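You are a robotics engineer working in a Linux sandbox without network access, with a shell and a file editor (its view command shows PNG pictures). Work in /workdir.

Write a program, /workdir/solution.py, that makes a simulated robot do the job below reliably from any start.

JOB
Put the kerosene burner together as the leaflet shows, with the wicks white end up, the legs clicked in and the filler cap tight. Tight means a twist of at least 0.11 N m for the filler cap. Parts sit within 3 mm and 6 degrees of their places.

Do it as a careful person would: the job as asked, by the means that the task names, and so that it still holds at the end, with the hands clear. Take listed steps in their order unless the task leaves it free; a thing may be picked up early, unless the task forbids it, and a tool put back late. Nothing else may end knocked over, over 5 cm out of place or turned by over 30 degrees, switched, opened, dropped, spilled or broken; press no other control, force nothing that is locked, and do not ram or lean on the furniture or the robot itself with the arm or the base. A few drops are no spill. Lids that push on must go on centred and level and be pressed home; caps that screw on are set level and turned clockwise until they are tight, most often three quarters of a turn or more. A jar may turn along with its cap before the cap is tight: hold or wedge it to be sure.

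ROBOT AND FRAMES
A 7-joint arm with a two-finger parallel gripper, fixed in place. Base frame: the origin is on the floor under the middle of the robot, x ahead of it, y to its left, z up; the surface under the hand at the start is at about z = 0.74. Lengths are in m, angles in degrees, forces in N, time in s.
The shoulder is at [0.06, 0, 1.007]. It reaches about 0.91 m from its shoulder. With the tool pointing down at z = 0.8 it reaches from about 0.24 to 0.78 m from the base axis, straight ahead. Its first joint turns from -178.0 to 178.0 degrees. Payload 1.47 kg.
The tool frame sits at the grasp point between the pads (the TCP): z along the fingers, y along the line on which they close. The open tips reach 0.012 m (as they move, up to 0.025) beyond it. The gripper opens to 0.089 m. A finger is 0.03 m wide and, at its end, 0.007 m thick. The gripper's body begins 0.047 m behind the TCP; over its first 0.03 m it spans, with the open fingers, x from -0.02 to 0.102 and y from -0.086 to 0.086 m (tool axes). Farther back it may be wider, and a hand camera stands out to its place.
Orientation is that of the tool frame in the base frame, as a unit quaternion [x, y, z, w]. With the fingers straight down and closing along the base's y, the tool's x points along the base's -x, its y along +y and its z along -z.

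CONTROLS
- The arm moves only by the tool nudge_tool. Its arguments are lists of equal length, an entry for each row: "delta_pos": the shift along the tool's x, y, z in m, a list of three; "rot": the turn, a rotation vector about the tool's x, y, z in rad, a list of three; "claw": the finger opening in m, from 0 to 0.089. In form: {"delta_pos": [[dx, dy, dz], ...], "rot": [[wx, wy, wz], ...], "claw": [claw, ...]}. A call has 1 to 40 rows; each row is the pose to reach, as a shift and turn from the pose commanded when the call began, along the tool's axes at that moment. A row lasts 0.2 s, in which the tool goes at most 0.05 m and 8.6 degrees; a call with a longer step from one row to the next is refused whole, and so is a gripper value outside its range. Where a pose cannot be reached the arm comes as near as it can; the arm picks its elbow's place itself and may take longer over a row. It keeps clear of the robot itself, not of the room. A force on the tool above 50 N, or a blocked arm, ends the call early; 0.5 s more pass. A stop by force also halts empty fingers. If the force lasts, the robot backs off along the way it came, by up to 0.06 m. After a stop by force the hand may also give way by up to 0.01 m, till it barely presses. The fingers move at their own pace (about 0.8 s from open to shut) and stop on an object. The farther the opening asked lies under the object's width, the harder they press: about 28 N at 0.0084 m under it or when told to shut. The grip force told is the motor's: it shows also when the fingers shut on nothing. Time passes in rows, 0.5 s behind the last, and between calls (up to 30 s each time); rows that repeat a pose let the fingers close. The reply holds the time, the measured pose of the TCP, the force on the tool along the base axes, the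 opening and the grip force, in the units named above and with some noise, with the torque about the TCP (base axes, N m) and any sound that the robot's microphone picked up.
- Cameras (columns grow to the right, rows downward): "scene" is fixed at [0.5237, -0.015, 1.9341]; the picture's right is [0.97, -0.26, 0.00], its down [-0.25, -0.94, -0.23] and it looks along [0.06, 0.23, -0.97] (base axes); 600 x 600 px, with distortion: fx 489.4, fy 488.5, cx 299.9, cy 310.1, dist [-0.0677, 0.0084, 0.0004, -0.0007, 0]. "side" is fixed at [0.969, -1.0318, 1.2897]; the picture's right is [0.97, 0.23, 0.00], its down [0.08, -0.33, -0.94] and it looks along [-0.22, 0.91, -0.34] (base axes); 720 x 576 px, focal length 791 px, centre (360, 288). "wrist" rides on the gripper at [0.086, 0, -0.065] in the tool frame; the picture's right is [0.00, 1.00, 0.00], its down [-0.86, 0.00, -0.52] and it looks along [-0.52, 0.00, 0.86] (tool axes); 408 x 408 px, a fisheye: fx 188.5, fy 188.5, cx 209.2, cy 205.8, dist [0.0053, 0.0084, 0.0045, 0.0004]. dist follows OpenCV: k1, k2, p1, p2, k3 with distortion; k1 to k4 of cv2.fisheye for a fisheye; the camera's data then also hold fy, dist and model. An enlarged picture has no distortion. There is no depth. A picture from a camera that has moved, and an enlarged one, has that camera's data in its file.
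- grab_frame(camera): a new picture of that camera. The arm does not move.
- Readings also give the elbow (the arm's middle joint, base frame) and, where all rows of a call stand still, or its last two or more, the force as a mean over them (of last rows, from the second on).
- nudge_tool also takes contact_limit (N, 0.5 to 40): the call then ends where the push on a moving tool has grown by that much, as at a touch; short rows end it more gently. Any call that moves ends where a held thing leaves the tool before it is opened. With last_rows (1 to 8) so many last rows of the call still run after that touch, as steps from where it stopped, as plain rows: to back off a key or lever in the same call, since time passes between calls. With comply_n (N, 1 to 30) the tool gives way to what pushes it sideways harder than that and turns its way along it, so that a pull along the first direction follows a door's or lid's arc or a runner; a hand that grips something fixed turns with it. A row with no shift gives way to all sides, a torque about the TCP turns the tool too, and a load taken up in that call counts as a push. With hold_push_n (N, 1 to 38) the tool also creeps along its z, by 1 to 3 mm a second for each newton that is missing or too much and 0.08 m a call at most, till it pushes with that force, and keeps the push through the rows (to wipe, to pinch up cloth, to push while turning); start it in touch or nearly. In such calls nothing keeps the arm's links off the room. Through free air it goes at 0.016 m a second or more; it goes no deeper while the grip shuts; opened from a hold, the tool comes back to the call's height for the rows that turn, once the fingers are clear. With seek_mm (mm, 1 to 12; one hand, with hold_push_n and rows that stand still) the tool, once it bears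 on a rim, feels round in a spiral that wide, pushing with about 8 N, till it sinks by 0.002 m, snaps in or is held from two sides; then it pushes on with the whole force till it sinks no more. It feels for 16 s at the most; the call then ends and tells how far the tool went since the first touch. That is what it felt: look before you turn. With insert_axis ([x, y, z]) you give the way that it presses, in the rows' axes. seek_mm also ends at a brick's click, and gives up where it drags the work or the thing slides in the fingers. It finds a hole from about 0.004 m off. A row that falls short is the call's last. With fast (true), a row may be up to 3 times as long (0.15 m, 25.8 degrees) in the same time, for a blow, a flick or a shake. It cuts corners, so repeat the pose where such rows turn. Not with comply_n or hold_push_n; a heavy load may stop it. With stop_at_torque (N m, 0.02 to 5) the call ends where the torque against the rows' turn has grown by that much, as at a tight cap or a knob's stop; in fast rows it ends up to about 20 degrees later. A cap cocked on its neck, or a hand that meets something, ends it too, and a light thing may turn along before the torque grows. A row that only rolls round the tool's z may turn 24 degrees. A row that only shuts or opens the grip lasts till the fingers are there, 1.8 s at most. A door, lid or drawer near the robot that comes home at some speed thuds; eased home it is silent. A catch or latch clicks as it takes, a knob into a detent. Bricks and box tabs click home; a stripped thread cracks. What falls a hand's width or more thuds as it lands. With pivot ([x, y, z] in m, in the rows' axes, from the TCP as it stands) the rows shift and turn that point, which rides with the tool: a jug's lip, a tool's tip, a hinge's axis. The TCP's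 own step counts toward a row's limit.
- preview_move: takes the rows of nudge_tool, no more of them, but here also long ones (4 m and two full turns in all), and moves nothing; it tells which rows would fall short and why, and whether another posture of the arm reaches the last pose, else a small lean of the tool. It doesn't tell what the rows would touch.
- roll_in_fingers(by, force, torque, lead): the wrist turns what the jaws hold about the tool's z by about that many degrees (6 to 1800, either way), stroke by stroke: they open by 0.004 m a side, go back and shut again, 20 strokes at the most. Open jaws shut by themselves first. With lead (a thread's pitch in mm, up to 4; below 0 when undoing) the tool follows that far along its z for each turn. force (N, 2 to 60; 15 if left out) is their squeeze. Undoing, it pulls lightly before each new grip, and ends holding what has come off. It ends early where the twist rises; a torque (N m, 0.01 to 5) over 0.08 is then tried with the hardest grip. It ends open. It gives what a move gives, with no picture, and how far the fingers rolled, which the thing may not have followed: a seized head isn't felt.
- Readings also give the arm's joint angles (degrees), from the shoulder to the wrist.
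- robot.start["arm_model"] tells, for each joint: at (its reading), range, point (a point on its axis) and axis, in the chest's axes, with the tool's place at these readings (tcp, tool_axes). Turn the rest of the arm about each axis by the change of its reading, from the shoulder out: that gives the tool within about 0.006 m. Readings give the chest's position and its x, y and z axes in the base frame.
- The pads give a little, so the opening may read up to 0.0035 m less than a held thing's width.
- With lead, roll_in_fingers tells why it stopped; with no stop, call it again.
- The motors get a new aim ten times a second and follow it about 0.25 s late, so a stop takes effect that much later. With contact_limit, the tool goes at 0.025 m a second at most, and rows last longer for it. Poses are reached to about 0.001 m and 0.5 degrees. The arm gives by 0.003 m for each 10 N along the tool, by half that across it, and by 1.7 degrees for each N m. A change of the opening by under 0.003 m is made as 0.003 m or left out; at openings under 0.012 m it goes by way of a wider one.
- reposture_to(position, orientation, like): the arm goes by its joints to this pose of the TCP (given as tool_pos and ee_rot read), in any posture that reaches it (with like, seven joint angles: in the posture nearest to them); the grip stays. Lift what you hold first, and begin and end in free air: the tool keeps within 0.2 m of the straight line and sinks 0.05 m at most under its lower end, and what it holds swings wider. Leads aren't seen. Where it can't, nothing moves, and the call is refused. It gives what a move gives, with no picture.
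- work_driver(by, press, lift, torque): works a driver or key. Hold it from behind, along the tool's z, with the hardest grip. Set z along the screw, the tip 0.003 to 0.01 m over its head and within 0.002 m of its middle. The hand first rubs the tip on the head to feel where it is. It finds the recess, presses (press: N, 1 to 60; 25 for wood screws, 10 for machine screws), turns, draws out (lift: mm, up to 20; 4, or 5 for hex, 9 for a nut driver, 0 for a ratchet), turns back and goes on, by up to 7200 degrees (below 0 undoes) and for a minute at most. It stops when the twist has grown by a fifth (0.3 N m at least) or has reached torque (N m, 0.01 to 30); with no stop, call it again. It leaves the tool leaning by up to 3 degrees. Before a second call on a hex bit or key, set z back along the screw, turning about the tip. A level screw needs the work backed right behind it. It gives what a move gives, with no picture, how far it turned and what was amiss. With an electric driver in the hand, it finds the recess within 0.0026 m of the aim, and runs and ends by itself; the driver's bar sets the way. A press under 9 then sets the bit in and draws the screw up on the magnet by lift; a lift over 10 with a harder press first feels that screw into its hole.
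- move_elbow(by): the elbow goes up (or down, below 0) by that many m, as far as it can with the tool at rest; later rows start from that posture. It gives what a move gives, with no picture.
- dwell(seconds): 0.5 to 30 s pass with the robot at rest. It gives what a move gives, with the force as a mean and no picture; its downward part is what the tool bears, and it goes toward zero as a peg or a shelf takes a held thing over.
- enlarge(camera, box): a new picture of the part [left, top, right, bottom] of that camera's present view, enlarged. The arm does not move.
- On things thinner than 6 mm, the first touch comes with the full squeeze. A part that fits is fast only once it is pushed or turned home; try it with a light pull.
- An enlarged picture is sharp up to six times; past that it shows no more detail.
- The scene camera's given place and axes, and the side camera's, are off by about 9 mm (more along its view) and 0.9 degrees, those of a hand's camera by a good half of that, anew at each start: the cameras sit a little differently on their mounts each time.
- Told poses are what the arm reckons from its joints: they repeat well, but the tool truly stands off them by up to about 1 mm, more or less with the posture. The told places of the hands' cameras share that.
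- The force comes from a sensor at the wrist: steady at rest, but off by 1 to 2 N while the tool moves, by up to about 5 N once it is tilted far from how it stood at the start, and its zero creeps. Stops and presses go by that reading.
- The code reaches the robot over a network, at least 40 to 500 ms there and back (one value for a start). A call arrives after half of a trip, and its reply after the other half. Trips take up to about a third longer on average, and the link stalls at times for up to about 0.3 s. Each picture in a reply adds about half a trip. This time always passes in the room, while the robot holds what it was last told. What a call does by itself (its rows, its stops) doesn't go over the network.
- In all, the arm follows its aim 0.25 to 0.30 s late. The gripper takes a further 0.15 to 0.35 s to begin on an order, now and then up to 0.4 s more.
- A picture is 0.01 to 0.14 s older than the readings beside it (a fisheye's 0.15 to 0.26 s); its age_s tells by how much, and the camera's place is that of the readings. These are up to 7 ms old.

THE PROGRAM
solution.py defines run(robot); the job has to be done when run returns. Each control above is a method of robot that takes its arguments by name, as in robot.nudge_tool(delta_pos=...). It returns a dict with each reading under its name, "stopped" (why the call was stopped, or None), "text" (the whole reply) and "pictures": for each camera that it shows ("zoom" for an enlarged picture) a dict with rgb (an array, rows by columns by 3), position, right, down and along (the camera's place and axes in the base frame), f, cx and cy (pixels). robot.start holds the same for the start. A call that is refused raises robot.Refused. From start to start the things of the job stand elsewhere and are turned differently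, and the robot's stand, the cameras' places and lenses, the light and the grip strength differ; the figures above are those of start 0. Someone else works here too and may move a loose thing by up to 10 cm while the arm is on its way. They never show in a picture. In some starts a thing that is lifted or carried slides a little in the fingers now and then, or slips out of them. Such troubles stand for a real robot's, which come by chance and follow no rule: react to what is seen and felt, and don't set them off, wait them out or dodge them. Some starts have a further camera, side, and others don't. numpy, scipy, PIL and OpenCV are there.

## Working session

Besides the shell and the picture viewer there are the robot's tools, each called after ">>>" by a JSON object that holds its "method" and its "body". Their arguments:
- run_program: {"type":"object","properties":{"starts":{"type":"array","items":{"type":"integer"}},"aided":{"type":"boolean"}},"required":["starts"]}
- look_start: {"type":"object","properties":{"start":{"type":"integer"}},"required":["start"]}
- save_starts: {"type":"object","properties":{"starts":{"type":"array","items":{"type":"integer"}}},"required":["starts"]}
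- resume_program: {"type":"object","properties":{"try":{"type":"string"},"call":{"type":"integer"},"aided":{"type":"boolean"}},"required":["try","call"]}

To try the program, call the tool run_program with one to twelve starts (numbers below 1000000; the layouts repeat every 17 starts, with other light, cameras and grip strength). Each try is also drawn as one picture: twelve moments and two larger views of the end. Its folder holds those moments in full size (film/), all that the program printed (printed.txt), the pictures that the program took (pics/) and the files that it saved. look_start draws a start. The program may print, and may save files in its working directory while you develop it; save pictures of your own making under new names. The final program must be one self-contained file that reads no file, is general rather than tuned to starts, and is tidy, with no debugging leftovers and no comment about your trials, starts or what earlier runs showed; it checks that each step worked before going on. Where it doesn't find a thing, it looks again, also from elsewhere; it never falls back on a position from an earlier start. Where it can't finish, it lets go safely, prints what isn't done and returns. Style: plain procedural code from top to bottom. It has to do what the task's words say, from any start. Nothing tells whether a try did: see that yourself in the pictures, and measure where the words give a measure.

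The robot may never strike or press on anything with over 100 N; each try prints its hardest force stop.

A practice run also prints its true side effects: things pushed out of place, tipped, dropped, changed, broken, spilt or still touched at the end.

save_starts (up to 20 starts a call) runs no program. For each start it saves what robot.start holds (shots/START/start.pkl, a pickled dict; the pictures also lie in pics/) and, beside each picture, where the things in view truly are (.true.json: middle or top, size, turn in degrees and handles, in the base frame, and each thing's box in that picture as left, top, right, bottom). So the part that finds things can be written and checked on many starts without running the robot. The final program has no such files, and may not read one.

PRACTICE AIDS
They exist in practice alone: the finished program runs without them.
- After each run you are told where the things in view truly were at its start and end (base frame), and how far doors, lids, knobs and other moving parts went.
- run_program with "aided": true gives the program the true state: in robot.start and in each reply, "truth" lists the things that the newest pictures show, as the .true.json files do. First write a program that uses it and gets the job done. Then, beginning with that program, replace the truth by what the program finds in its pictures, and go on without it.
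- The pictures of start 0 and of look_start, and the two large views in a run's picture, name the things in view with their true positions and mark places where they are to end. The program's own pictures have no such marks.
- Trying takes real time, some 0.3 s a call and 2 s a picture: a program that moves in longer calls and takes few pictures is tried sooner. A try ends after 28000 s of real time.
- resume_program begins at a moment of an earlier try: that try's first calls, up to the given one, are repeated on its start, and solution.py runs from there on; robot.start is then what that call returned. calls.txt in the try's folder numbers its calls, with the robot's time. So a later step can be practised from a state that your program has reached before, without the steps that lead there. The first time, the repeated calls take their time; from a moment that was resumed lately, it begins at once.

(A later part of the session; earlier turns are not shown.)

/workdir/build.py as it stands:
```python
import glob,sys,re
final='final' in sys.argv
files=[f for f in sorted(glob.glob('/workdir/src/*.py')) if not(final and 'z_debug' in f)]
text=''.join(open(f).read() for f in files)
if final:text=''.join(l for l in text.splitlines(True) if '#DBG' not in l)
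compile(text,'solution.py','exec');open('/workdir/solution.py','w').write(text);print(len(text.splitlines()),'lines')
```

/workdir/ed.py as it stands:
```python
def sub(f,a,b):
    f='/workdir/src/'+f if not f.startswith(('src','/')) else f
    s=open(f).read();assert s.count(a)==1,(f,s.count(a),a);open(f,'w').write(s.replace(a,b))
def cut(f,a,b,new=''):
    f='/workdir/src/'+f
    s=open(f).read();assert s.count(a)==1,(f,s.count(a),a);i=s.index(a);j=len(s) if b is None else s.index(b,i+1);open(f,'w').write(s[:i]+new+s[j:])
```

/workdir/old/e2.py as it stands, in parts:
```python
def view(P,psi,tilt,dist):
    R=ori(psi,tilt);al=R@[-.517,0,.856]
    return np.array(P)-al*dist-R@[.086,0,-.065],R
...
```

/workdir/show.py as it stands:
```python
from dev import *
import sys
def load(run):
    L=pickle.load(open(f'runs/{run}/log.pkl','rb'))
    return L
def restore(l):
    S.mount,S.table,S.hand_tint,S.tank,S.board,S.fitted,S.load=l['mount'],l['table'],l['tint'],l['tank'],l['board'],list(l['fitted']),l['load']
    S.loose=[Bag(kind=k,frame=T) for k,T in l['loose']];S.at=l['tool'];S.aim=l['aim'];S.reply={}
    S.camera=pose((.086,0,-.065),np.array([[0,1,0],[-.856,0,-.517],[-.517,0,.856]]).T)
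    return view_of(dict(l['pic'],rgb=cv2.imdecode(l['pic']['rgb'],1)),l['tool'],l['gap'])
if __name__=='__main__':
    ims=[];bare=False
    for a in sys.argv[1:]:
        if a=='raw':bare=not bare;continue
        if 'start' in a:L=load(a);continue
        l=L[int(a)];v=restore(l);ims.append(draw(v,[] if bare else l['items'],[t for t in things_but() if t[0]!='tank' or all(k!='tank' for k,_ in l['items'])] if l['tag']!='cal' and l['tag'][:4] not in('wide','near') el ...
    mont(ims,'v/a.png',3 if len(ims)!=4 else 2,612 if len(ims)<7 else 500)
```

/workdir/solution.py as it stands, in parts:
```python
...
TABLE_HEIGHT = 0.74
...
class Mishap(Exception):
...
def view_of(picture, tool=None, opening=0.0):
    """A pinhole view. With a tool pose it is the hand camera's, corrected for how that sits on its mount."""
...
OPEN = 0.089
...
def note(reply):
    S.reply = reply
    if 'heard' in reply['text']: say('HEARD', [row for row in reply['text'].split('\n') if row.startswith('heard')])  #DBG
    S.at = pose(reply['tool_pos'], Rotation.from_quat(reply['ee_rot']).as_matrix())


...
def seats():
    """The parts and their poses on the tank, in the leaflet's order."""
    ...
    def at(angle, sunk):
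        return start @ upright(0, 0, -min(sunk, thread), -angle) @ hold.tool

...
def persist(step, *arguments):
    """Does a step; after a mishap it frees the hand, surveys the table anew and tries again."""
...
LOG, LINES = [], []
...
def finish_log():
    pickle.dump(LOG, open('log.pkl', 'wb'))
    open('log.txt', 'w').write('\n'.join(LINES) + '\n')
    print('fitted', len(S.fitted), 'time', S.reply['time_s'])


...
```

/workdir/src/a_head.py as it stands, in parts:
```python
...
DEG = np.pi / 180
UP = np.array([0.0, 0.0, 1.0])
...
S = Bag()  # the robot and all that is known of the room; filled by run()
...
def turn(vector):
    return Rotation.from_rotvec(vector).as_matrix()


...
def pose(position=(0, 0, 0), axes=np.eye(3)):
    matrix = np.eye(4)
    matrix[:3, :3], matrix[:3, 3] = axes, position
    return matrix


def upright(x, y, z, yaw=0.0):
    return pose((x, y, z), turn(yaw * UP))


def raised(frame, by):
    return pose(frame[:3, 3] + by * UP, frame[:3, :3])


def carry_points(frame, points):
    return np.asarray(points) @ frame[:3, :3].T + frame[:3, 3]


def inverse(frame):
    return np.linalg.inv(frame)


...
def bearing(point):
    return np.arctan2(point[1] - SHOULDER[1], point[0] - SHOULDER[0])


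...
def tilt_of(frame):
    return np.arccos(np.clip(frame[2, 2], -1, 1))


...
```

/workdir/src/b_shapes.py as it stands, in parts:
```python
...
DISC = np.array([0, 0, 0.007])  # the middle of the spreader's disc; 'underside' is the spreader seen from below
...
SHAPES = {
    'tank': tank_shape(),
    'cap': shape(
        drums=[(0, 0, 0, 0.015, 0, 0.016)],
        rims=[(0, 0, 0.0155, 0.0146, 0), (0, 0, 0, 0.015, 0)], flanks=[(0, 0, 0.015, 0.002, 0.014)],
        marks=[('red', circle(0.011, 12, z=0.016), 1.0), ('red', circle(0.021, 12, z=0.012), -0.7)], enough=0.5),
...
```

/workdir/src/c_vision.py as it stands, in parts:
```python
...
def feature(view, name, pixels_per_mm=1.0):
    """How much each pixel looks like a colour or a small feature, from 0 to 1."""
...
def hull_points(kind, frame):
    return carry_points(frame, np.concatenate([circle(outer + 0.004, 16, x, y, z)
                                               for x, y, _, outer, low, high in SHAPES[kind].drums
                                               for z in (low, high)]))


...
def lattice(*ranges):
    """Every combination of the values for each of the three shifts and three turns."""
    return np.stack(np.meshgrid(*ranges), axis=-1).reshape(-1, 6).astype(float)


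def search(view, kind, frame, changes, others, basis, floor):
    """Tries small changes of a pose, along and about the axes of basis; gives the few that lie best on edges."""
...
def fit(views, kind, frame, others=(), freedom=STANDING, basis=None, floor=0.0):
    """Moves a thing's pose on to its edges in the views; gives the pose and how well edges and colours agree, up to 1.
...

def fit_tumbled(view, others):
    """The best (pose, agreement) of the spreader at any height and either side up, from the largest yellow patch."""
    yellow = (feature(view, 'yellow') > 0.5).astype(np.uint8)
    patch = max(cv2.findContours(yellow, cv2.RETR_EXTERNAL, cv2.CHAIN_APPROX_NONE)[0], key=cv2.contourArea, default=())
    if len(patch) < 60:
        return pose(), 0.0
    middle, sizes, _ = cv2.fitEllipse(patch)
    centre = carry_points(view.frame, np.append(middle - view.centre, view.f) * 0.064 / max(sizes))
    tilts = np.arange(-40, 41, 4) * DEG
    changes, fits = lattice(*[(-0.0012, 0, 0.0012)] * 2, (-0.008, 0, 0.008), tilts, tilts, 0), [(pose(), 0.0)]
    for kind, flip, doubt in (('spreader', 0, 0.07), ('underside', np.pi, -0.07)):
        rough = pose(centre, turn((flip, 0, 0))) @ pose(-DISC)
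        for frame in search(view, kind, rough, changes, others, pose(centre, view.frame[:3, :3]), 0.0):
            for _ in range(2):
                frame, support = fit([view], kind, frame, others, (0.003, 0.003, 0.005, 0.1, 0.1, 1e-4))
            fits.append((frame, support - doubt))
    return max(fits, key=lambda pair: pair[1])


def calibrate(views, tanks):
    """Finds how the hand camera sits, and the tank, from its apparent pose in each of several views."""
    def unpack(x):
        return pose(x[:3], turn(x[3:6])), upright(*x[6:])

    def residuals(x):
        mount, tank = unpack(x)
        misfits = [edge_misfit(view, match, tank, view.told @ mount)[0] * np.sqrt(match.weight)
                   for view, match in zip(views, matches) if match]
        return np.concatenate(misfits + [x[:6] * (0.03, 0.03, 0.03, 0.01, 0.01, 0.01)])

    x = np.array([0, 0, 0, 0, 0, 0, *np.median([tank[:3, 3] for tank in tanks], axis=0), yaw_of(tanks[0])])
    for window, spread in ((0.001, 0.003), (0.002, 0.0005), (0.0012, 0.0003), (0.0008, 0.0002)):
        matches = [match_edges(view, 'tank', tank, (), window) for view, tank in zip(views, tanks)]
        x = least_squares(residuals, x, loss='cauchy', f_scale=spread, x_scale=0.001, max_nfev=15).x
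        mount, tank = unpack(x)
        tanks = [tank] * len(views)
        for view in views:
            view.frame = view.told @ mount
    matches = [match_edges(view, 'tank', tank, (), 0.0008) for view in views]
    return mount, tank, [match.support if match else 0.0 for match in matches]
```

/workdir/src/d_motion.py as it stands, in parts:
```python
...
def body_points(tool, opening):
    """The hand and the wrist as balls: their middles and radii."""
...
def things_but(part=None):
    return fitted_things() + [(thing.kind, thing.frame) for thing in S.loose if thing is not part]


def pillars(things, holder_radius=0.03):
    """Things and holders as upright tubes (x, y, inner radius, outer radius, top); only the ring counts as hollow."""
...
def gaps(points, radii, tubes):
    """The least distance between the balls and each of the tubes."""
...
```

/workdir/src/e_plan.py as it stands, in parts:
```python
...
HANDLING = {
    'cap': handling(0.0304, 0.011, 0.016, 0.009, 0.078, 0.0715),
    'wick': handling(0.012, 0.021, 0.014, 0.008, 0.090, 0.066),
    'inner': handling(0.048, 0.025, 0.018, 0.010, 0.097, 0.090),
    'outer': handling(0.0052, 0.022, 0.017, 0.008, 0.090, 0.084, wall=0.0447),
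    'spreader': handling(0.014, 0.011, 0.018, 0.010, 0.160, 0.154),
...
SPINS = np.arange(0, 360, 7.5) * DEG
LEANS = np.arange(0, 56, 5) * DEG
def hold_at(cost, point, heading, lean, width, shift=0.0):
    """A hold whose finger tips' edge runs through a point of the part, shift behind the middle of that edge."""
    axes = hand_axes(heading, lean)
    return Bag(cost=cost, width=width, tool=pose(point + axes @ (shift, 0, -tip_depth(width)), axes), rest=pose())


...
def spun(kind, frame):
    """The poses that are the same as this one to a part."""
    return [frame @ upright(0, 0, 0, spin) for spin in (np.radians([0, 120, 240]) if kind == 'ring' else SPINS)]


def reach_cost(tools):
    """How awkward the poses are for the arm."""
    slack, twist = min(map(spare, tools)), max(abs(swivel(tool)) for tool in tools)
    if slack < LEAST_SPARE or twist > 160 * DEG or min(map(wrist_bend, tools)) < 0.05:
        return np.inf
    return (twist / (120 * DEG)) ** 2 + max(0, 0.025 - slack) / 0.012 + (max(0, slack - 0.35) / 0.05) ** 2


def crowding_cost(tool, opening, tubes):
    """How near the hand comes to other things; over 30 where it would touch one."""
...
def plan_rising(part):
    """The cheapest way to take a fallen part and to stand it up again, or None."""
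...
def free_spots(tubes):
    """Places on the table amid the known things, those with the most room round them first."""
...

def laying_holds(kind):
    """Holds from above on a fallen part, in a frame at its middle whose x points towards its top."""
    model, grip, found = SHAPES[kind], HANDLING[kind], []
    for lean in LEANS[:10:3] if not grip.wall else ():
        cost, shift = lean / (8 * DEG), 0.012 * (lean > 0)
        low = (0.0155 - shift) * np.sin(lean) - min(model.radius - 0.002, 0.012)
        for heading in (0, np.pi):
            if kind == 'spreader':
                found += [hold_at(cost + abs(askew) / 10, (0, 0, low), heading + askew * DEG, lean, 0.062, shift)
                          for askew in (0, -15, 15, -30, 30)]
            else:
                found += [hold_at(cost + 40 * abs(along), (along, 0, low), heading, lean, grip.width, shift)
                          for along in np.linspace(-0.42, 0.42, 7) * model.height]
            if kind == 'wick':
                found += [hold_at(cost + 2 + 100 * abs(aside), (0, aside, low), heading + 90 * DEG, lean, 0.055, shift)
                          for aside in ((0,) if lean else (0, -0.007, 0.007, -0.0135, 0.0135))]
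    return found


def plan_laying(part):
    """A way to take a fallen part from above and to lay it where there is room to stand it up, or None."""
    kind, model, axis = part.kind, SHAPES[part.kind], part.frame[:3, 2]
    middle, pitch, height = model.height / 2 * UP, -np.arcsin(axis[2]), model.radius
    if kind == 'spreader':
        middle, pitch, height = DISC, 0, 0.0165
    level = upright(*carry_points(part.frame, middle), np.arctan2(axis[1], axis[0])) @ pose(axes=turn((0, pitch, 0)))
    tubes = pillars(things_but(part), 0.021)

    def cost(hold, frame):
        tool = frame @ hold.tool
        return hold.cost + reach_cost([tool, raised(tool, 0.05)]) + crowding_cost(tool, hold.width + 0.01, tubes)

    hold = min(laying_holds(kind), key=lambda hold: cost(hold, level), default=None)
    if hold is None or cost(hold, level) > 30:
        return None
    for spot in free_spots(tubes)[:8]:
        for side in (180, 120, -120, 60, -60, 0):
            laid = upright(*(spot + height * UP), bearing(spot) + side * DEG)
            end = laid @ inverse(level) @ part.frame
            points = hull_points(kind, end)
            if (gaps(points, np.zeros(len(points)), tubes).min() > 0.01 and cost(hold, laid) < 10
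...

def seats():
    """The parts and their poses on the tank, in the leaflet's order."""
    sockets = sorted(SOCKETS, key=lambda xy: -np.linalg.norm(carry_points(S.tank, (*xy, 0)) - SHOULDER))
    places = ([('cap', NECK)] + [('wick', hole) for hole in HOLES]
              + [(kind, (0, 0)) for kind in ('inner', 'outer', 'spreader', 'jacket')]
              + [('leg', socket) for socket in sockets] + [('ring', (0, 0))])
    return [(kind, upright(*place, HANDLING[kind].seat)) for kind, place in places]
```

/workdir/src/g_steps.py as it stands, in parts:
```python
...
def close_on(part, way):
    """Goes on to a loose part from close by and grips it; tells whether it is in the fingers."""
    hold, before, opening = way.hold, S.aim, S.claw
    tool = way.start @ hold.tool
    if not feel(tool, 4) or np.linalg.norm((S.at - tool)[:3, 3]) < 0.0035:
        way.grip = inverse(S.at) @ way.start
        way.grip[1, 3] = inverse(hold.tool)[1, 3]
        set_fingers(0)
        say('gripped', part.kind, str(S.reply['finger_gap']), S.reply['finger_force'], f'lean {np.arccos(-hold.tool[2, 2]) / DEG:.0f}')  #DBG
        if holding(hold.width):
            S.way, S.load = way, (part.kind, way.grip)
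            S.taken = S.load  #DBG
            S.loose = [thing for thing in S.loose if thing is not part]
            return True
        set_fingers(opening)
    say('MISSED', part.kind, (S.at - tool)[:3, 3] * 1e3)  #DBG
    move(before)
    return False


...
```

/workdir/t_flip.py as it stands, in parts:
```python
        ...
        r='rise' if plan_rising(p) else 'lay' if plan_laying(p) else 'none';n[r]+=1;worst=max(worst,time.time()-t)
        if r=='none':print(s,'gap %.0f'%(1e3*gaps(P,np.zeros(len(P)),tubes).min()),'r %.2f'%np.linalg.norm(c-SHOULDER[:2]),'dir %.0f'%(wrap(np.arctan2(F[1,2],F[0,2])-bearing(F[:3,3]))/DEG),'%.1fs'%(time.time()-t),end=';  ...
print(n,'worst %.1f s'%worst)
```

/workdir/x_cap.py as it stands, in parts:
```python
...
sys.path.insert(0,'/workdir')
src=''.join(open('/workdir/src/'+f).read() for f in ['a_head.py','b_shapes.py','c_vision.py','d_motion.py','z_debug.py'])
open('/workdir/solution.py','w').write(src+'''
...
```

```bash
cd /workdir; python3 - <<'E'
from ed import *
cut('c_vision.py','def fit_tumbled','def calibrate','''def fit_tumbled(view, others):
    """The best (pose, agreement) of the spreader at any height and either side up, from the largest yellow patch."""
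    yellow = (feature(view, 'yellow') > 0.5).astype(np.uint8)
    patch = max(cv2.findContours(yellow, cv2.RETR_EXTERNAL, cv2.CHAIN_APPROX_NONE)[0], key=cv2.contourArea, default=())
    if len(patch) < 60:
        return pose(), 0.0
    rays = np.column_stack([patch[:, 0] - view.centre, np.full(len(patch), view.f)]) @ view.frame[:3, :3].T
    facing = Rotation.align_vectors([rays.mean(axis=0)], [UP])[0].as_matrix()
    rays = rays @ facing
    middle, sizes, _ = cv2.fitEllipse((view.f * rays[:, :2] / rays[:, 2:]).astype(np.float32))
    centre = view.frame[:3, 3] + facing @ np.append(middle, view.f) * 0.064 / max(sizes)
    tilts = np.arange(-36, 37, 4) * DEG
    changes, fits = lattice(*[(-0.0012, 0, 0.0012)] * 2, (-0.008, 0, 0.008), tilts, tilts, 0), [(pose(), 0.0)]
    changes[:, :3] = changes[:, :3] @ facing.T
    for kind, flip, doubt in (('spreader', 0, 0.07), ('underside', np.pi, -0.07)) if centre[2] > S.table - 0.03 else ():
        rough = pose(centre, turn((flip, 0, 0))) @ pose(-DISC)
        for frame in search(view, kind, rough, changes, others, pose(centre), 0.0):
            for _ in range(2):
                frame, support = fit([view], kind, frame, others, (0.003, 0.003, 0.005, 0.1, 0.1, 1e-4))
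            fits.append((frame, support - doubt))
    return max(fits, key=lambda pair: pair[1])


''')
sub('g_steps.py',"np.linalg.norm((S.at - tool)[:3, 3]) < 0.0035","np.linalg.norm((S.at - tool)[:3, 3]) < 0.005")
E
python3 build.py
cat > t_tum2.py <<'E'
from show import *
for a in sys.argv[1:]:
  for s in range(130,138):
    try:L=load(f'{a}_start{s}')
    except Exception: continue
    seen=[]
    for i,l in enumerate(L):
        if l['tag']!='wide spreader':continue
        t=[t for t in (l['truth'] or []) if t['name']=='flame spreader']
        if not t:continue
        t=t[0];key=(tuple(t['centre']),tuple(l['tool'][:3,3].round(2)))
        if key in seen:continue
        seen.append(key)
        v=restore(l);t0=time.time()
        F,sup=fit_tumbled(v,[x for x in things_but() if x[0]!='spreader'])
        e=(carry_points(F,.012*UP)-t['centre'])*1e3
        if t.get('tilt',0)>3 or sup<.65 or abs(e).max()>3 or tilt_of(F)>6*DEG:
            print(a,s,i,'true',t.get('tilt',0),'fit %.0f %.2f'%(tilt_of(F)/DEG,sup),e.round(1),'lean %.0f'%(np.arccos(-l['tool'][2,2])/DEG))
E
python3 t_tum2.py 036 037
```

```text
1997 lines
036 131 23 true 21 fit 22 0.80 [2.4 0.9 3.3] lean 40
036 131 25 true 21 fit 21 0.81 [2.3 0.4 2.4] lean 35
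036 132 11 true 150 fit 149 0.80 [-0.2 -2.3  0.3] lean 40
036 133 11 true 150 fit 149 0.90 [ 1.7 -1.1  1. ] lean 0
036 133 13 true 150 fit 149 0.93 [ 1.6 -0.6  0.4] lean 0
036 135 11 true 150 fit 149 0.89 [ 0.5 -1.2 -1.7] lean 15
036 136 11 true 6 fit 4 0.85 [-1.   1.3  0.9] lean 40
036 136 23 true 19 fit 17 0.74 [-1.9  1.   0.8] lean 0
036 137 14 true 150 fit 150 0.84 [ 0.7 -1.9  0.3] lean 0
036 137 20 true 150 fit 149 0.91 [ 0.6 -2.1  0.6] lean 0
037 130 20 true 7 fit 6 0.80 [-2.1 -0.3 -0.2] lean 0
037 130 22 true 7 fit 8 0.77 [-1.9 -0.4  1.3] lean 0
037 130 26 true 7 fit 6 0.80 [-2.2 -0.5 -0.6] lean 0
037 130 28 true 7 fit 5 0.82 [-2.  -0.5 -0.7] lean 0
037 130 30 true 7 fit 6 0.81 [-2.2 -0.4 -0.3] lean 0
037 130 37 true 7 fit 5 0.78 [-1.6 -0.1 -0.5] lean 0
037 130 41 true 7 fit 6 0.81 [-1.6 -0.  -0.5] lean 0
037 130 46 true 18 fit 16 0.80 [-1.7  0.3  0.1] lean 40
037 130 49 true 18 fit 16 0.80 [-2.2 -0.   0. ] lean 40
037 130 52 true 180 fit 179 0.99 [-1.  -0.6 -0.4] lean 0
037 131 11 true 150 fit 149 0.90 [ 1.7  0.  -1.9] lean 0
037 131 12 true 150 fit 0 0.00 [-892.  279. -741.] lean 0
037 131 13 true 150 fit 0 0.00 [-892.  279. -741.] lean 0
037 131 21 true 150 fit 0 0.00 [-892.  279. -741.] lean 0
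037 131 27 true 150 fit 149 0.93 [ 1.3  0.  -1.2] lean 0
037 132 17 true 28 fit 28 0.75 [ 0.3 -0.9  0.1] lean 5
037 134 17 true 150 fit 149 1.02 [1.7 0.1 3.2] lean 0
037 135 17 true 19 fit 19 0.78 [-0.1 -1.7  1.3] lean 0
037 135 18 true 19 fit 0 0.00 [-959.  182. -745.] lean 0
037 136 11 true 6 fit 3 0.84 [-1.1  0.2  0.9] lean 45
037 136 14 true 7 fit 4 0.86 [-0.9  0.8  0.9] lean 40
037 136 26 true 19 fit 17 0.80 [-1.1  0.4 -0.9] lean 0
037 137 23 true 17 fit 19 0.80 [-0.  -0.9  0.7] lean 45
037 137 32 true 19 fit 20 0.84 [ 0.6 -1.5  0.7] lean 10
037 137 38 true 6 fit 4 0.82 [-1.6 -2.1 -1.1] lean 35
037 137 40 true 6 fit 4 0.86 [-1.  -1.4 -0.4] lean 40
037 137 42 true 6 fit 4 0.84 [-0.1 -1.4 -0. ] lean 40
037 137 59 true 6 fit 6 0.84 [-0.6 -1.3  0.1] lean 35
037 137 109 true 7 fit 5 0.84 [ 0.  -1.8  0.2] lean 40
037 137 122 true 7 fit 4 0.84 [ 0.1 -1.6 -0.3] lean 35
037 137 124 true 7 fit 4 0.86 [-0.7 -2.1 -0.4] lean 35
```

```bash
cd /workdir; python3 - <<'E'
from ed import *
cut('e_plan.py','def laying_holds','def seats','''def laying_holds(kind):
    """Holds from above on a fallen part, in a frame at its middle whose x points towards its top."""
    model, grip, found = SHAPES[kind], HANDLING[kind], []
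    for lean in LEANS[:10:3] if not grip.wall else ():
        cost, shift = lean / (8 * DEG), 0.012 * (lean > 0)
        low = (0.0155 - shift) * np.sin(lean) - min(model.radius - 0.002, 0.012)
        if kind == 'spreader':
            found += [hold_at(cost, (0, 0, 0.001), heading, lean, 0.043, 0.0155 * (lean > 0)) for heading in SPINS[::2]]
            continue
        for heading in (0, np.pi):
            found += [hold_at(cost + 40 * abs(along), (along, 0, low), heading, lean, grip.width, shift)
                      for along in np.linspace(-0.42, 0.42, 7) * model.height]
            if kind == 'wick':
                found += [hold_at(cost + 2 + 100 * abs(aside), (0, aside, low), heading + 90 * DEG, lean, 0.055, shift)
                          for aside in ((0,) if lean else (0, -0.007, 0.007, -0.0135, 0.0135))]
    return found


def plan_laying(part):
    """A way to take a fallen part from above and to lay it where there is room to stand it up, or None."""
    kind, model, axis = part.kind, SHAPES[part.kind], part.frame[:3, 2]
    middle, pitch, rests = model.height / 2 * UP, tilt_of(part.frame) - 90 * DEG, [pose(model.radius * UP)]
    if kind == 'spreader':
        middle, pitch, rests = DISC, pitch - 90 * DEG, spun(kind, pose(0.0165 * UP, turn((0, -30 * DEG, 0))))[::6]
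    level = upright(*carry_points(part.frame, middle), np.arctan2(axis[1], axis[0])) @ pose(axes=turn((0, pitch, 0)))
    tubes = pillars(things_but(part), 0.021)

    def cost(hold, frame):
        tool = frame @ hold.tool
        return (hold.cost + 4 * tool[2, 1] ** 2 + reach_cost([tool, raised(tool, 0.05)])
                + crowding_cost(tool, hold.width + 0.01, tubes))

    hold = min(laying_holds(kind), key=lambda hold: cost(hold, level), default=None)
    if hold is None or cost(hold, level) > 30:
        return None
    for spot in free_spots(tubes)[:8]:
        for side in (180, 120, -120, 60, -60, 0):
            laid = min((upright(*spot, bearing(spot) + side * DEG) @ rest for rest in rests),
                       key=lambda frame: cost(hold, frame))
            end = laid @ inverse(level) @ part.frame
            points = hull_points(kind, end)
            if (gaps(points, np.zeros(len(points)), tubes).min() > 0.01 and cost(hold, laid) < 10
                    and plan_rising(Bag(kind=kind, frame=end))):
                hold.tool = inverse(part.frame) @ level @ hold.tool
                return Bag(hold=hold, start=part.frame, end=end, opening=hold.width + 0.01)
    return None


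''')
E
python3 build.py; timeout 500 python3 t_flip.py 0
```

```text
1998 lines
0 gap 1 r 0.67 dir 68 0.4s; 2 gap 3 r 0.71 dir -53 0.4s; 2 gap 24 r 0.65 dir 33 0.4s; 3 gap 3 r 0.71 dir -60 0.4s; 4 gap 8 r 0.45 dir -36 0.4s; 5 gap 6 r 0.59 dir 103 0.5s; 6 gap 9 r 0.65 dir 50 0.4s; 9 gap 54 r 0.78 dir 162 0.4s; 10 gap 29 r 0.61 dir 24 0.4s; 14 gap 25 r 0.85 dir -113 0.4s; 14 gap 12 r 0.79 dir 55 0.4s; 15 gap 14 r 0.74 dir -43 0.4s; 15 gap 15 r 0.72 dir 91 0.4s; 16 gap 25 r 0.69 dir 15 0.4s; 16 gap 6 r 0.67 dir 45 0.4s; {'rise': 12, 'lay': 24, 'none': 15} worst 3.2 s
```

```bash
cd /workdir; python3 - <<'E'
s=open('t_flip.py').read()
s=s.replace("if r=='none':print(","""if r=='none':
            axis=F[:3,2];level=upright(*carry_points(F,DISC),np.arctan2(axis[1],axis[0]))@pose(axes=turn((0,-30*DEG,0)))
            rows=[]
            for h in laying_holds(kind):
                tool=level@h.tool;P,R=body_points(tool,.053);g=gaps(P,R,tubes)
                rows.append((reach_cost([tool,raised(tool,.05)]),(P[:,2]-R).min()-.74,g.min(),tubes[g.argmin(),3],tubes[g.argmin(),4]-.74))
            rows=np.array(rows);ok=np.isfinite(rows[:,0]);ok2=ok&(rows[:,1]>.001)
            print('\\n reach',ok.sum(),'table',ok2.sum(),'best gap',rows[ok2][rows[ok2,2].argmax()].round(3) if ok2.any() else None,end=' ')
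        if r=='none':print(""")
open('t_flip2.py','w').write(s)
E
timeout 500 python3 t_flip2.py 0
```

```text
 reach 63 table 57 best gap [ 0.661  0.014 -0.005  0.008  0.129] 0 gap -6 r 0.67 dir 68 0.9s; 
 reach 59 table 53 best gap [ 0.823  0.004 -0.004  0.021  0.019] 2 gap -6 r 0.71 dir -53 0.8s; 
 reach 59 table 51 best gap [ 0.995  0.004 -0.002  0.008  0.129] 2 gap -7 r 0.65 dir 33 0.8s; 
 reach 60 table 54 best gap [ 0.382  0.007 -0.004  0.008  0.129] 3 gap -6 r 0.71 dir -60 0.8s; 
 reach 32 table 32 best gap [ 1.427  0.019 -0.003  0.008  0.129] 4 gap -20 r 0.45 dir -36 0.9s; 
 reach 70 table 63 best gap [ 0.561  0.014 -0.     0.008  0.129] 5 gap -11 r 0.59 dir 103 0.9s; 
 reach 65 table 58 best gap [ 1.409  0.014 -0.002  0.008  0.129] 6 gap -6 r 0.65 dir 50 0.8s; 
 reach 0 table 0 best gap None 9 gap 64 r 0.78 dir 162 0.8s; 
 reach 55 table 47 best gap [ 1.167  0.01  -0.002  0.008  0.129] 10 gap -6 r 0.61 dir 24 0.8s; 
 reach 0 table 0 best gap None 14 gap -4 r 0.85 dir -113 0.8s; 
 reach 19 table 19 best gap [ 0.182  0.002 -0.002  0.008  0.129] 14 gap -7 r 0.79 dir 55 0.8s; 
 reach 58 table 51 best gap [ 1.839  0.01  -0.     0.008  0.129] 15 gap -7 r 0.74 dir -43 0.8s; 
 reach 26 table 26 best gap [ 0.193  0.007 -0.004  0.008  0.129] 15 gap -6 r 0.72 dir 91 0.8s; 
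 reach 55 table 47 best gap [ 1.592  0.014 -0.001  0.008  0.129] 16 gap -7 r 0.69 dir 15 0.8s; 
 reach 60 table 53 best gap [ 1.028  0.014 -0.003  0.008  0.129] 16 gap -7 r 0.67 dir 45 0.9s; {'rise': 12, 'lay': 24, 'none': 15} worst 3.2 s
```

```bash
cd /workdir; cat > x_res.py <<'E'


def keep_truth():
    pass


def run(robot):
    vars(S).update(robot=robot, mount=np.eye(4), scene_error=np.eye(4), table=TABLE_HEIGHT, hand_tint=None,
                   tank=None, board=None, loose=[], fitted=[], homes=[], load=None, claw=OPEN, tight=False)
    shots = {name: robot.grab_frame(camera=name)['pictures'][name] for name in ('scene', 'wrist')}
    robot.start['pictures'] = shots
    note(robot.dwell(seconds=0.5))
    S.aim = S.at.copy()
    S.camera = inverse(S.at) @ view_of(robot.start['pictures']['wrist']).told
    kind, seat = seats()[9] if 0 else ('spreader', upright(0, 0, HANDLING['spreader'].seat))
    try:
        persist(learn_camera)
        S.homes.append((kind, upright(0.8, -0.2, S.table)))
        first = len(LINES)
        persist(take, kind, seat)
        print('taken')
    except Mishap as e:
        print('FAIL', e)
    except Exception:
        import traceback
        print(traceback.format_exc()[-700:])
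    print('\n'.join(l[:110] for l in LINES[first:] if 'find' not in l and 'survey' not in l and 'None' not in l and 'scene' not in l)[:1800])
    finish_log()
E
python3 build.py; cat x_res.py >> solution.py
for r in 036_start132 036_start133 036_start135 036_start137 037_start130 037_start131 037_start134; do t=$(grep DROP runs/$r/log.txt | tail -1 | sed 's/\[\([0-9]*\)\].*/\1/'); echo $r $t; awk -v t=$t '{ if (match($0,/[0-9.]+ s/)) { x=substr($0,RSTART,RLENGTH-2)+0; if (x>t-2 && x<t+9) print "   " substr($0,1,80) } }' runs/$r/calls.txt; done; head -3 runs/037_start130/calls.txt
```

```text
1998 lines
036_start132 92
   35 91.5 s nudge_tool
   36 92.6 s nudge_tool
   37 94.7 s reposture_to
   38 94.9 s enlarge
   39 95.2 s enlarge
   40 95.6 s enlarge
   41 95.9 s enlarge
036_start133 87
   34 85.2 s nudge_tool
   35 86.7 s nudge_tool
   36 87.7 s nudge_tool
   37 91.4 s reposture_to
   38 91.5 s enlarge
   39 91.7 s enlarge
   40 91.9 s enlarge
   41 92.1 s enlarge
036_start135 89
   35 88.9 s nudge_tool
   36 90.0 s nudge_tool
   37 92.7 s reposture_to
   38 92.8 s enlarge
   39 93.0 s enlarge
   40 93.1 s enlarge
   41 93.3 s enlarge
036_start137 121
   49 119.2 s nudge_tool
   50 120.8 s nudge_tool
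   51 122.0 s nudge_tool
   52 124.3 s reposture_to
   53 124.5 s enlarge
   54 124.9 s enlarge
   55 125.2 s enlarge
   56 125.6 s enlarge
037_start130 539
   210 537.8 s nudge_tool
   211 539.4 s nudge_tool
   212 540.7 s nudge_tool
   213 543.1 s reposture_to
   214 543.3 s enlarge
   215 543.8 s enlarge
   216 544.2 s enlarge
   217 544.7 s enlarge
037_start131 94
   35 93.6 s nudge_tool
   36 94.6 s nudge_tool
   37 97.1 s reposture_to
   38 97.2 s enlarge
   39 97.3 s enlarge
   40 97.5 s enlarge
   41 97.6 s enlarge
037_start134 184
   69 182.3 s nudge_tool
   70 183.7 s nudge_tool
   71 185.0 s nudge_tool
   72 187.2 s reposture_to
   73 187.5 s enlarge
   74 187.9 s enlarge
   75 188.3 s enlarge
   76 188.7 s enlarge
1 3.4 s reposture_to
2 3.7 s enlarge
3 4.1 s enlarge
```

>>> {"method": "resume_program", "body": {"try": "036_start133", "call": 37, "aided": true}}

```text
start 133: the program ran to its end; ended at 328 s after 106 calls; force stops 0; side effects: ks spreader is still touched; picture: runs/038_start133/film.png
truly, at the start (base frame, m): kerosene tank middle [0.667, 0.152, 0.788], turned -42.0 degrees; wick tube middle [0.354, 0.298, 0.771], turned -43.0 degrees; wick tube middle [0.385, 0.269, 0.771], turned -43.0 degrees; wick tube middle [0.415, 0.24, 0.771], turned -43.0 degrees; wick tube middle [0.383, 0.328, 0.771], turned -43.0 degrees; wick tube middle [0.414, 0.299, 0.771], turned -43.0 degrees; wick tube middle [0.444, 0.27, 0.771], turned -43.0 degrees; inner flame tube middle [0.24, 0.337, 0.775], turned 74.0 degrees; outer flame tube middle [0.722, 0.4, 0.778], turned 178.0 degrees; burner jacket middle [0.494, 0.556, 0.788], turned -6.0 degrees; flame spreader middle [0.875, -0.263, 0.752], turned -98.0 degrees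; pot ring middle [0.926, -0.028, 0.756], turned -40.0 degrees; burner leg middle [0.692, -0.092, 0.813], turned -37.0 degrees; burner leg middle [0.732, -0.122, 0.813], turned -37.0 degrees; burner leg middle [0.772, -0.152, 0.813], turned -37.0 degrees; filler cap middle [0.529, 0.026, 0.748], turned -140.0 degrees
truly, at the end (base frame, m): kerosene tank middle [0.667, 0.152, 0.788], turned -42.0 degrees; wick tube middle [0.354, 0.298, 0.771], turned -43.0 degrees; wick tube middle [0.385, 0.269, 0.771], turned -43.0 degrees; wick tube middle [0.415, 0.24, 0.771], turned -43.0 degrees; wick tube middle [0.383, 0.328, 0.771], turned -43.0 degrees; wick tube middle [0.414, 0.299, 0.771], turned -43.0 degrees; wick tube middle [0.444, 0.27, 0.771], turned -43.0 degrees; inner flame tube middle [0.24, 0.337, 0.775], turned 74.0 degrees; outer flame tube middle [0.722, 0.4, 0.778], turned 178.0 degrees; burner jacket middle [0.494, 0.556, 0.788], turned -6.0 degrees; flame spreader middle [0.591, 0.363, 0.802], turned 64.0 degrees; pot ring middle [0.926, -0.028, 0.756], turned -40.0 degrees; burner leg middle [0.692, -0.092, 0.813], turned -37.0 degrees; burner leg middle [0.732, -0.122, 0.813], turned -37.0 degrees; burner leg middle [0.772, -0.152, 0.813], turned -36.0 degrees; filler cap middle [0.529, 0.026, 0.748], turned -140.0 degrees
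taken
[148]   tumbled 0.88 149.41 23.98
[148] #8 wide spreader
[148] rising 1.38 [65, (118, np.float64(0.139)), (-50, np.float64(0.18))]
[164] gripped spreader 0.0 21.30 lean 165
[166] MISSED spreader [ 0.012 -0.124  0.355]
[175]   tumbled 0.84 149.18 23.08
[175] #9 wide spreader
[175] rising 1.22 [65, (123, np.float64(0.159)), (-50, np.float64(0.18))]
[190] gripped spreader 0.0436 27.70 lean 150
[190] joints [ -1.1  57.4  -2.2  62.2  -4.2  55.  -42.6]
[206] #10 down
[210] set down 0 [0.399 0.11  1.014] [30.1 40.2  5.7 95.1 12.4 35.2 20.1]
[239]   tumbled 1.01 149.53 24.10
[239] #12 wide spreader
[239] rising 1.02 [65, (110, np.float64(0.136)), (-50, np.float64(0.18))]
[257] gripped spreader 0.0608 27.80 lean 115
[257] joints [ 58.8  42.7 -14.   96.4 -39.9  39.7 -67.8]
[279] #13 down
[283] set down 0 [-0.339 -0.119 -1.209] [ 68.5  46.4 -26.2 103.6 -81.9  35.8 140.1]
[316]   tumbled 0.77 1.87 -0.05
[316] #15 wide spreader
[320] #16 near spreader 0.82 [ 0.363 -0.431  0.022]
[325] gripped spreader 0.0137 27.90 lean 0
fitted 0 time 327.5
```

>>> {"method": "resume_program", "body": {"try": "036_start137", "call": 52, "aided": true}}

```text
start 137: the program ran to its end; ended at 274 s after 64 calls; force stops 0; side effects: ks spreader is still touched; picture: runs/039_start137/film.png
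truly, at the start (base frame, m): kerosene tank middle [0.465, 0.328, 0.788], turned 38.0 degrees; wick tube middle [0.162, 0.48, 0.771], turned -67.0 degrees; wick tube middle [0.179, 0.441, 0.771], turned -67.0 degrees; wick tube middle [0.195, 0.403, 0.771], turned -67.0 degrees; wick tube middle [0.2, 0.496, 0.771], turned -67.0 degrees; wick tube middle [0.217, 0.458, 0.771], turned -67.0 degrees; wick tube middle [0.234, 0.419, 0.771], turned -67.0 degrees; inner flame tube middle [0.263, 0.562, 0.775], turned 141.0 degrees; outer flame tube middle [0.386, 0.574, 0.778], turned -41.0 degrees; burner jacket middle [0.19, 0.71, 0.788], turned 0.0 degrees; flame spreader middle [0.707, -0.104, 0.752], turned -19.0 degrees; pot ring middle [0.781, 0.107, 0.756], turned -132.0 degrees; burner leg middle [0.548, 0.071, 0.813], turned -40.0 degrees; burner leg middle [0.587, 0.039, 0.813], turned -40.0 degrees; burner leg middle [0.625, 0.007, 0.813], turned -40.0 degrees; filler cap middle [0.719, 0.311, 0.748], turned 80.0 degrees
truly, at the end (base frame, m): kerosene tank middle [0.465, 0.328, 0.788], turned 38.0 degrees; wick tube middle [0.162, 0.48, 0.771], turned -67.0 degrees; wick tube middle [0.179, 0.441, 0.771], turned -67.0 degrees; wick tube middle [0.195, 0.403, 0.771], turned -67.0 degrees; wick tube middle [0.2, 0.496, 0.771], turned -67.0 degrees; wick tube middle [0.217, 0.458, 0.771], turned -67.0 degrees; wick tube middle [0.234, 0.419, 0.771], turned -67.0 degrees; inner flame tube middle [0.263, 0.562, 0.775], turned 141.0 degrees; outer flame tube middle [0.386, 0.574, 0.778], turned -41.0 degrees; burner jacket middle [0.19, 0.71, 0.788], turned 0.0 degrees; flame spreader middle [0.787, -0.168, 0.8], turned 81.0 degrees; pot ring middle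 [0.781, 0.107, 0.756], turned -132.0 degrees; burner leg middle [0.548, 0.071, 0.813], turned -40.0 degrees; burner leg middle [0.587, 0.039, 0.813], turned -40.0 degrees; burner leg middle [0.625, 0.007, 0.813], turned -40.0 degrees; filler cap middle [0.719, 0.311, 0.748], turned 80.0 degrees
taken
[190]   tumbled 0.91 149.42 23.61
[190] #8 wide spreader
[190] rising 0.75 [65, (-93, np.float64(0.079)), (43, np.float64(0.097))]
[208] gripped spreader 0.0617 27.00 lean 115
[208] joints [-28.8  51.7  11.   78.8  32.2  56.1  60.9]
[230] #9 down
[234] set down 0 [ 0.505 -0.627  0.948] [ -47.9   64.3   40.    81.7   58.5   21.1 -119.5]
[262]   tumbled 0.82 0.52 0.78
[262] #11 wide spreader
[266] #12 near spreader 0.80 [ 0.158 -0.078  0.002]
[272] gripped spreader 0.0139 26.80 lean 15
fitted 0 time 274.1
```

```bash
cd /workdir; python3 - <<'E'
from ed import *
cut('e_plan.py','def laying_holds','def plan_laying','''def laying_holds(kind):
    """Holds from above on a fallen part, in a frame at its middle whose x points towards its top."""
    model, grip, found = SHAPES[kind], HANDLING[kind], []
    for lean in LEANS[:10:3] if not grip.wall else ():
        cost, shift = lean / (8 * DEG), 0.012 * (lean > 0)
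        corner = (0.0155 - shift) * np.sin(lean)
        if kind == 'spreader':
            found += [hold_at(cost, (0, 0, corner - 0.001), heading, lean, 0.043, shift) for heading in SPINS[::2]]
            continue
        low = corner - min(model.radius - 0.002, 0.012)
        for heading in (0, np.pi):
            found += [hold_at(cost + 40 * abs(along), (along, 0, low), heading, lean, grip.width, shift)
                      for along in np.linspace(-0.42, 0.42, 7) * model.height]
            if kind == 'wick':
                found += [hold_at(cost + 2 + 100 * abs(aside), (0, aside, low), heading + 90 * DEG, lean, 0.055, shift)
                          for aside in ((0,) if lean else (0, -0.007, 0.007, -0.0135, 0.0135))]
    return found


''')
E
python3 build.py; cat x_res.py >> solution.py
```

```text
1999 lines
```

>>> {"method": "resume_program", "body": {"try": "037_start130", "call": 213, "aided": true}}

```text
start 130: the program ran to its end; ended at 770 s after 94 calls; force stops 0; side effects: ks spreader is still touched; picture: runs/040_start130/film.png
truly, at the start (base frame, m): kerosene tank middle [0.568, 0.146, 0.788], turned 44.0 degrees; wick tube middle [0.243, 0.248, 0.771], turned -41.0 degrees; wick tube middle [0.275, 0.22, 0.771], turned -41.0 degrees; wick tube middle [0.307, 0.193, 0.771], turned -41.0 degrees; wick tube middle [0.27, 0.28, 0.771], turned -41.0 degrees; wick tube middle [0.302, 0.252, 0.771], turned -41.0 degrees; wick tube middle [0.334, 0.225, 0.771], turned -41.0 degrees; inner flame tube middle [0.333, 0.47, 0.775], turned 136.0 degrees; outer flame tube middle [0.47, 0.351, 0.778], turned 67.0 degrees; burner jacket middle [0.508, 0.546, 0.788], turned 149.0 degrees; flame spreader middle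 [0.754, -0.264, 0.752], turned 151.0 degrees; pot ring middle [0.857, 0.009, 0.756], turned -27.0 degrees; burner leg middle [0.61, -0.067, 0.813], turned -46.0 degrees; burner leg middle [0.645, -0.103, 0.813], turned -46.0 degrees; burner leg middle [0.68, -0.139, 0.813], turned -46.0 degrees; filler cap middle [0.524, -0.073, 0.748], turned 128.0 degrees
truly, at the end (base frame, m): kerosene tank middle [0.568, 0.146, 0.788], turned 44.0 degrees; wick tube middle [0.243, 0.248, 0.771], turned -41.0 degrees; wick tube middle [0.275, 0.22, 0.771], turned -41.0 degrees; wick tube middle [0.307, 0.193, 0.771], turned -41.0 degrees; wick tube middle [0.27, 0.28, 0.771], turned -41.0 degrees; wick tube middle [0.302, 0.252, 0.771], turned -41.0 degrees; wick tube middle [0.334, 0.225, 0.771], turned -41.0 degrees; inner flame tube middle [0.333, 0.47, 0.775], turned 136.0 degrees; outer flame tube middle [0.47, 0.351, 0.778], turned 67.0 degrees; burner jacket middle [0.508, 0.546, 0.788], turned 149.0 degrees; flame spreader middle [0.796, -0.168, 0.801], turned 1.0 degrees; pot ring middle [0.857, 0.009, 0.756], turned -27.0 degrees; burner leg middle [0.609, -0.069, 0.813], turned -45.0 degrees; burner leg middle [0.644, -0.104, 0.813], turned -45.0 degrees; burner leg middle [0.68, -0.139, 0.813], turned -45.0 degrees; filler cap middle [0.524, -0.073, 0.748], turned 128.0 degrees
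solution.py:1604: RuntimeWarning: invalid value encountered in arccos
  say('gripped', part.kind, str(S.reply['finger_gap']), S.reply['finger_force'], f'lean {np.arccos(-hold.tool[2, 2]) / DEG:.0f}')  #DBG
taken
[610]   tumbled 0.98 179.22 24.00
[610] #8 wide spreader
[610] rising 2.06 [55, (-60, np.float64(0.023)), (58, np.float64(0.041))]
[625] gripped spreader 0.0444 27.50 lean nan
[625] joints [ 7.9 47.1 -0.4 79.4  0.6 52.8 21.4]
[642] #9 down
[646] set down 0 [0.5 0.  1.5] [ 49.7  40.8 -10.1  97.1 -36.1  36.8  81.4]
[680]   tumbled 0.86 149.52 22.35
[680] #11 wide spreader
[680] rising 2.17 [55, (-63, np.float64(0.041)), (58, np.float64(0.04))]
[699] gripped spreader 0.0616 27.50 lean 125
[699] joints [22.3 57.4  7.  63.7 17.2 71.2 47.9]
[721] #12 down
[725] set down 0 [ 0.3 -0.3 -1.5] [ -45.    76.5   35.2   60.3   51.5   48.3 -120.4]
[756]   tumbled 0.82 1.76 -0.40
[756] #14 wide spreader
[762] #15 near spreader 0.79 [0.122 0.239 0.05 ]
[768] gripped spreader 0.0137 27.90 lean 15
fitted 0 time 770.2
```

>>> {"method": "resume_program", "body": {"try": "037_start134", "call": 72, "aided": true}}

```text
start 134: the program ran to its end; ended at 409 s after 93 calls; force stops 0; side effects: ks spreader is still touched; picture: runs/041_start134/film.png
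truly, at the start (base frame, m): kerosene tank middle [0.667, 0.144, 0.788], turned 132.0 degrees; wick tube middle [0.291, 0.209, 0.771], turned -39.0 degrees; wick tube middle [0.324, 0.183, 0.771], turned -39.0 degrees; wick tube middle [0.356, 0.157, 0.771], turned -39.0 degrees; wick tube middle [0.317, 0.242, 0.771], turned -39.0 degrees; wick tube middle [0.35, 0.216, 0.771], turned -39.0 degrees; wick tube middle [0.383, 0.19, 0.771], turned -39.0 degrees; inner flame tube middle [0.389, 0.377, 0.775], turned -156.0 degrees; outer flame tube middle [0.459, 0.263, 0.778], turned -79.0 degrees; burner jacket middle [0.577, 0.489, 0.788], turned 0.0 degrees; flame spreader middle [0.82, -0.322, 0.752], turned -118.0 degrees; pot ring middle [0.872, -0.052, 0.756], turned -34.0 degrees; burner leg middle [0.643, -0.12, 0.813], turned -49.0 degrees; burner leg middle [0.676, -0.158, 0.813], turned -49.0 degrees; burner leg middle [0.709, -0.195, 0.813], turned -49.0 degrees; filler cap middle [0.508, 0.066, 0.748], turned -177.0 degrees
truly, at the end (base frame, m): kerosene tank middle [0.667, 0.144, 0.788], turned 132.0 degrees; wick tube middle [0.291, 0.209, 0.771], turned -39.0 degrees; wick tube middle [0.324, 0.183, 0.771], turned -39.0 degrees; wick tube middle [0.356, 0.157, 0.771], turned -39.0 degrees; wick tube middle [0.317, 0.242, 0.771], turned -39.0 degrees; wick tube middle [0.35, 0.216, 0.771], turned -39.0 degrees; wick tube middle [0.383, 0.19, 0.771], turned -39.0 degrees; inner flame tube middle [0.389, 0.377, 0.775], turned -156.0 degrees; outer flame tube middle [0.459, 0.263, 0.778], turned -79.0 degrees; burner jacket middle [0.577, 0.489, 0.788], turned 0.0 degrees; flame spreader middle [0.533, -0.03, 0.802], turned 81.0 degrees; pot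 ring middle [0.872, -0.052, 0.756], turned -34.0 degrees; burner leg middle [0.643, -0.12, 0.813], turned -49.0 degrees; burner leg middle [0.676, -0.158, 0.813], turned -49.0 degrees; burner leg middle [0.709, -0.195, 0.813], turned -49.0 degrees; filler cap middle [0.508, 0.066, 0.748], turned -177.0 degrees
solution.py:1604: RuntimeWarning: invalid value encountered in arccos
  say('gripped', part.kind, str(S.reply['finger_gap']), S.reply['finger_force'], f'lean {np.arccos(-hold.tool[2, 2]) / DEG:.0f}')  #DBG
taken
[253]   tumbled 0.99 149.18 24.92
[253] #8 wide spreader
[253] rising 1.78 [60, (123, np.float64(0.31)), (56, np.float64(0.307))]
[271] gripped spreader 0.0443 27.60 lean nan
[271] joints [  7.1  52.9 -13.   75.8 -26.5  48.3 -40.1]
[291] #9 down
[295] set down 0 [-0.6  0.2  2.1] [ -3.   32.7 -12.3 105.5  31.2  67.3  29.8]
[323]   tumbled 1.00 149.70 23.62
[323] #11 wide spreader
[323] rising 1.66 [65, (121, np.float64(0.32)), (56, np.float64(0.311))]
[343] gripped spreader 0.0619 28.10 lean 115
[343] joints [ -9.6  18.1  15.3 135.  -80.1  35.2 -41.3]
[363] #12 down
[367] set down 0 [ 0.628 -0.137 -0.231] [ -17.5   26.1   -7.3  133.    91.5   60.1 -155.5]
[396]   tumbled 0.79 0.99 0.25
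[396] #14 wide spreader
[401] #15 near spreader 0.89 [ 0.399 -0.949  0.001]
[407] gripped spreader 0.0141 27.50 lean 0
fitted 0 time 409.1
```

>>> {"method": "resume_program", "body": {"try": "037_start131", "call": 37, "aided": true}}

```text
start 131: the program ran to its end; ended at 243 s after 67 calls; force stops 0; side effects: none; picture: runs/042_start131/film.png
truly, at the start (base frame, m): kerosene tank middle [0.646, 0.132, 0.788], turned -35.0 degrees; wick tube middle [0.316, 0.267, 0.771], turned -43.0 degrees; wick tube middle [0.347, 0.238, 0.771], turned -43.0 degrees; wick tube middle [0.377, 0.21, 0.771], turned -43.0 degrees; wick tube middle [0.345, 0.298, 0.771], turned -43.0 degrees; wick tube middle [0.375, 0.269, 0.771], turned -43.0 degrees; wick tube middle [0.406, 0.24, 0.771], turned -43.0 degrees; inner flame tube middle [0.357, 0.399, 0.775], turned 89.0 degrees; outer flame tube middle [0.526, 0.334, 0.778], turned 177.0 degrees; burner jacket middle [0.426, 0.52, 0.788], turned 117.0 degrees; flame spreader middle [0.848, -0.278, 0.752], turned 68.0 degrees; pot ring middle [0.882, -0.066, 0.756], turned -133.0 degrees; burner leg middle [0.673, -0.141, 0.813], turned -51.0 degrees; burner leg middle [0.704, -0.18, 0.813], turned -51.0 degrees; burner leg middle [0.735, -0.219, 0.813], turned -51.0 degrees; filler cap middle [0.567, -0.05, 0.748], turned 69.0 degrees
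truly, at the end (base frame, m): kerosene tank middle [0.646, 0.132, 0.788], turned -35.0 degrees; wick tube middle [0.316, 0.267, 0.771], turned -43.0 degrees; wick tube middle [0.347, 0.238, 0.771], turned -43.0 degrees; wick tube middle [0.377, 0.21, 0.771], turned -43.0 degrees; wick tube middle [0.345, 0.298, 0.771], turned -43.0 degrees; wick tube middle [0.375, 0.269, 0.771], turned -43.0 degrees; wick tube middle [0.406, 0.24, 0.771], turned -43.0 degrees; inner flame tube middle [0.357, 0.399, 0.775], turned 89.0 degrees; outer flame tube middle [0.526, 0.334, 0.778], turned 177.0 degrees; burner jacket middle [0.426, 0.52, 0.788], turned 117.0 degrees; flame spreader middle [0.892, -0.279, 0.753], turned 15.0 degrees; pot ring middle [0.882, -0.066, 0.756], turned -133.0 degrees; burner leg middle [0.673, -0.141, 0.813], turned -51.0 degrees; burner leg middle [0.704, -0.18, 0.813], turned -51.0 degrees; burner leg middle [0.735, -0.219, 0.813], turned -51.0 degrees; filler cap middle [0.567, -0.05, 0.748], turned 69.0 degrees
Mishap: there is no way to stand the flame spreader up.
Mishap: there is no way to stand the flame spreader up.
Mishap: there is no way to stand the flame spreader up.
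Mishap: there is no way to stand the flame spreader up.
Mishap: there is no way to stand the flame spreader up.
FAIL it does not get any further
[159]   tumbled 0.92 148.60 21.35
[159] #8 wide spreader
[159] MISHAP there is no way to stand the flame spreader up
[176]   tumbled 0.88 148.90 21.10
[176] #10 wide spreader
[176] MISHAP there is no way to stand the flame spreader up
[201]   tumbled 0.91 149.27 21.07
[201] #12 wide spreader
[201] MISHAP there is no way to stand the flame spreader up
[225]   tumbled 0.90 149.06 19.88
[225] #14 wide spreader
[225] MISHAP there is no way to stand the flame spreader up
[242]   tumbled 0.92 149.89 21.15
[242] #16 wide spreader
[242] MISHAP there is no way to stand the flame spreader up
fitted 0 time 242.4
```

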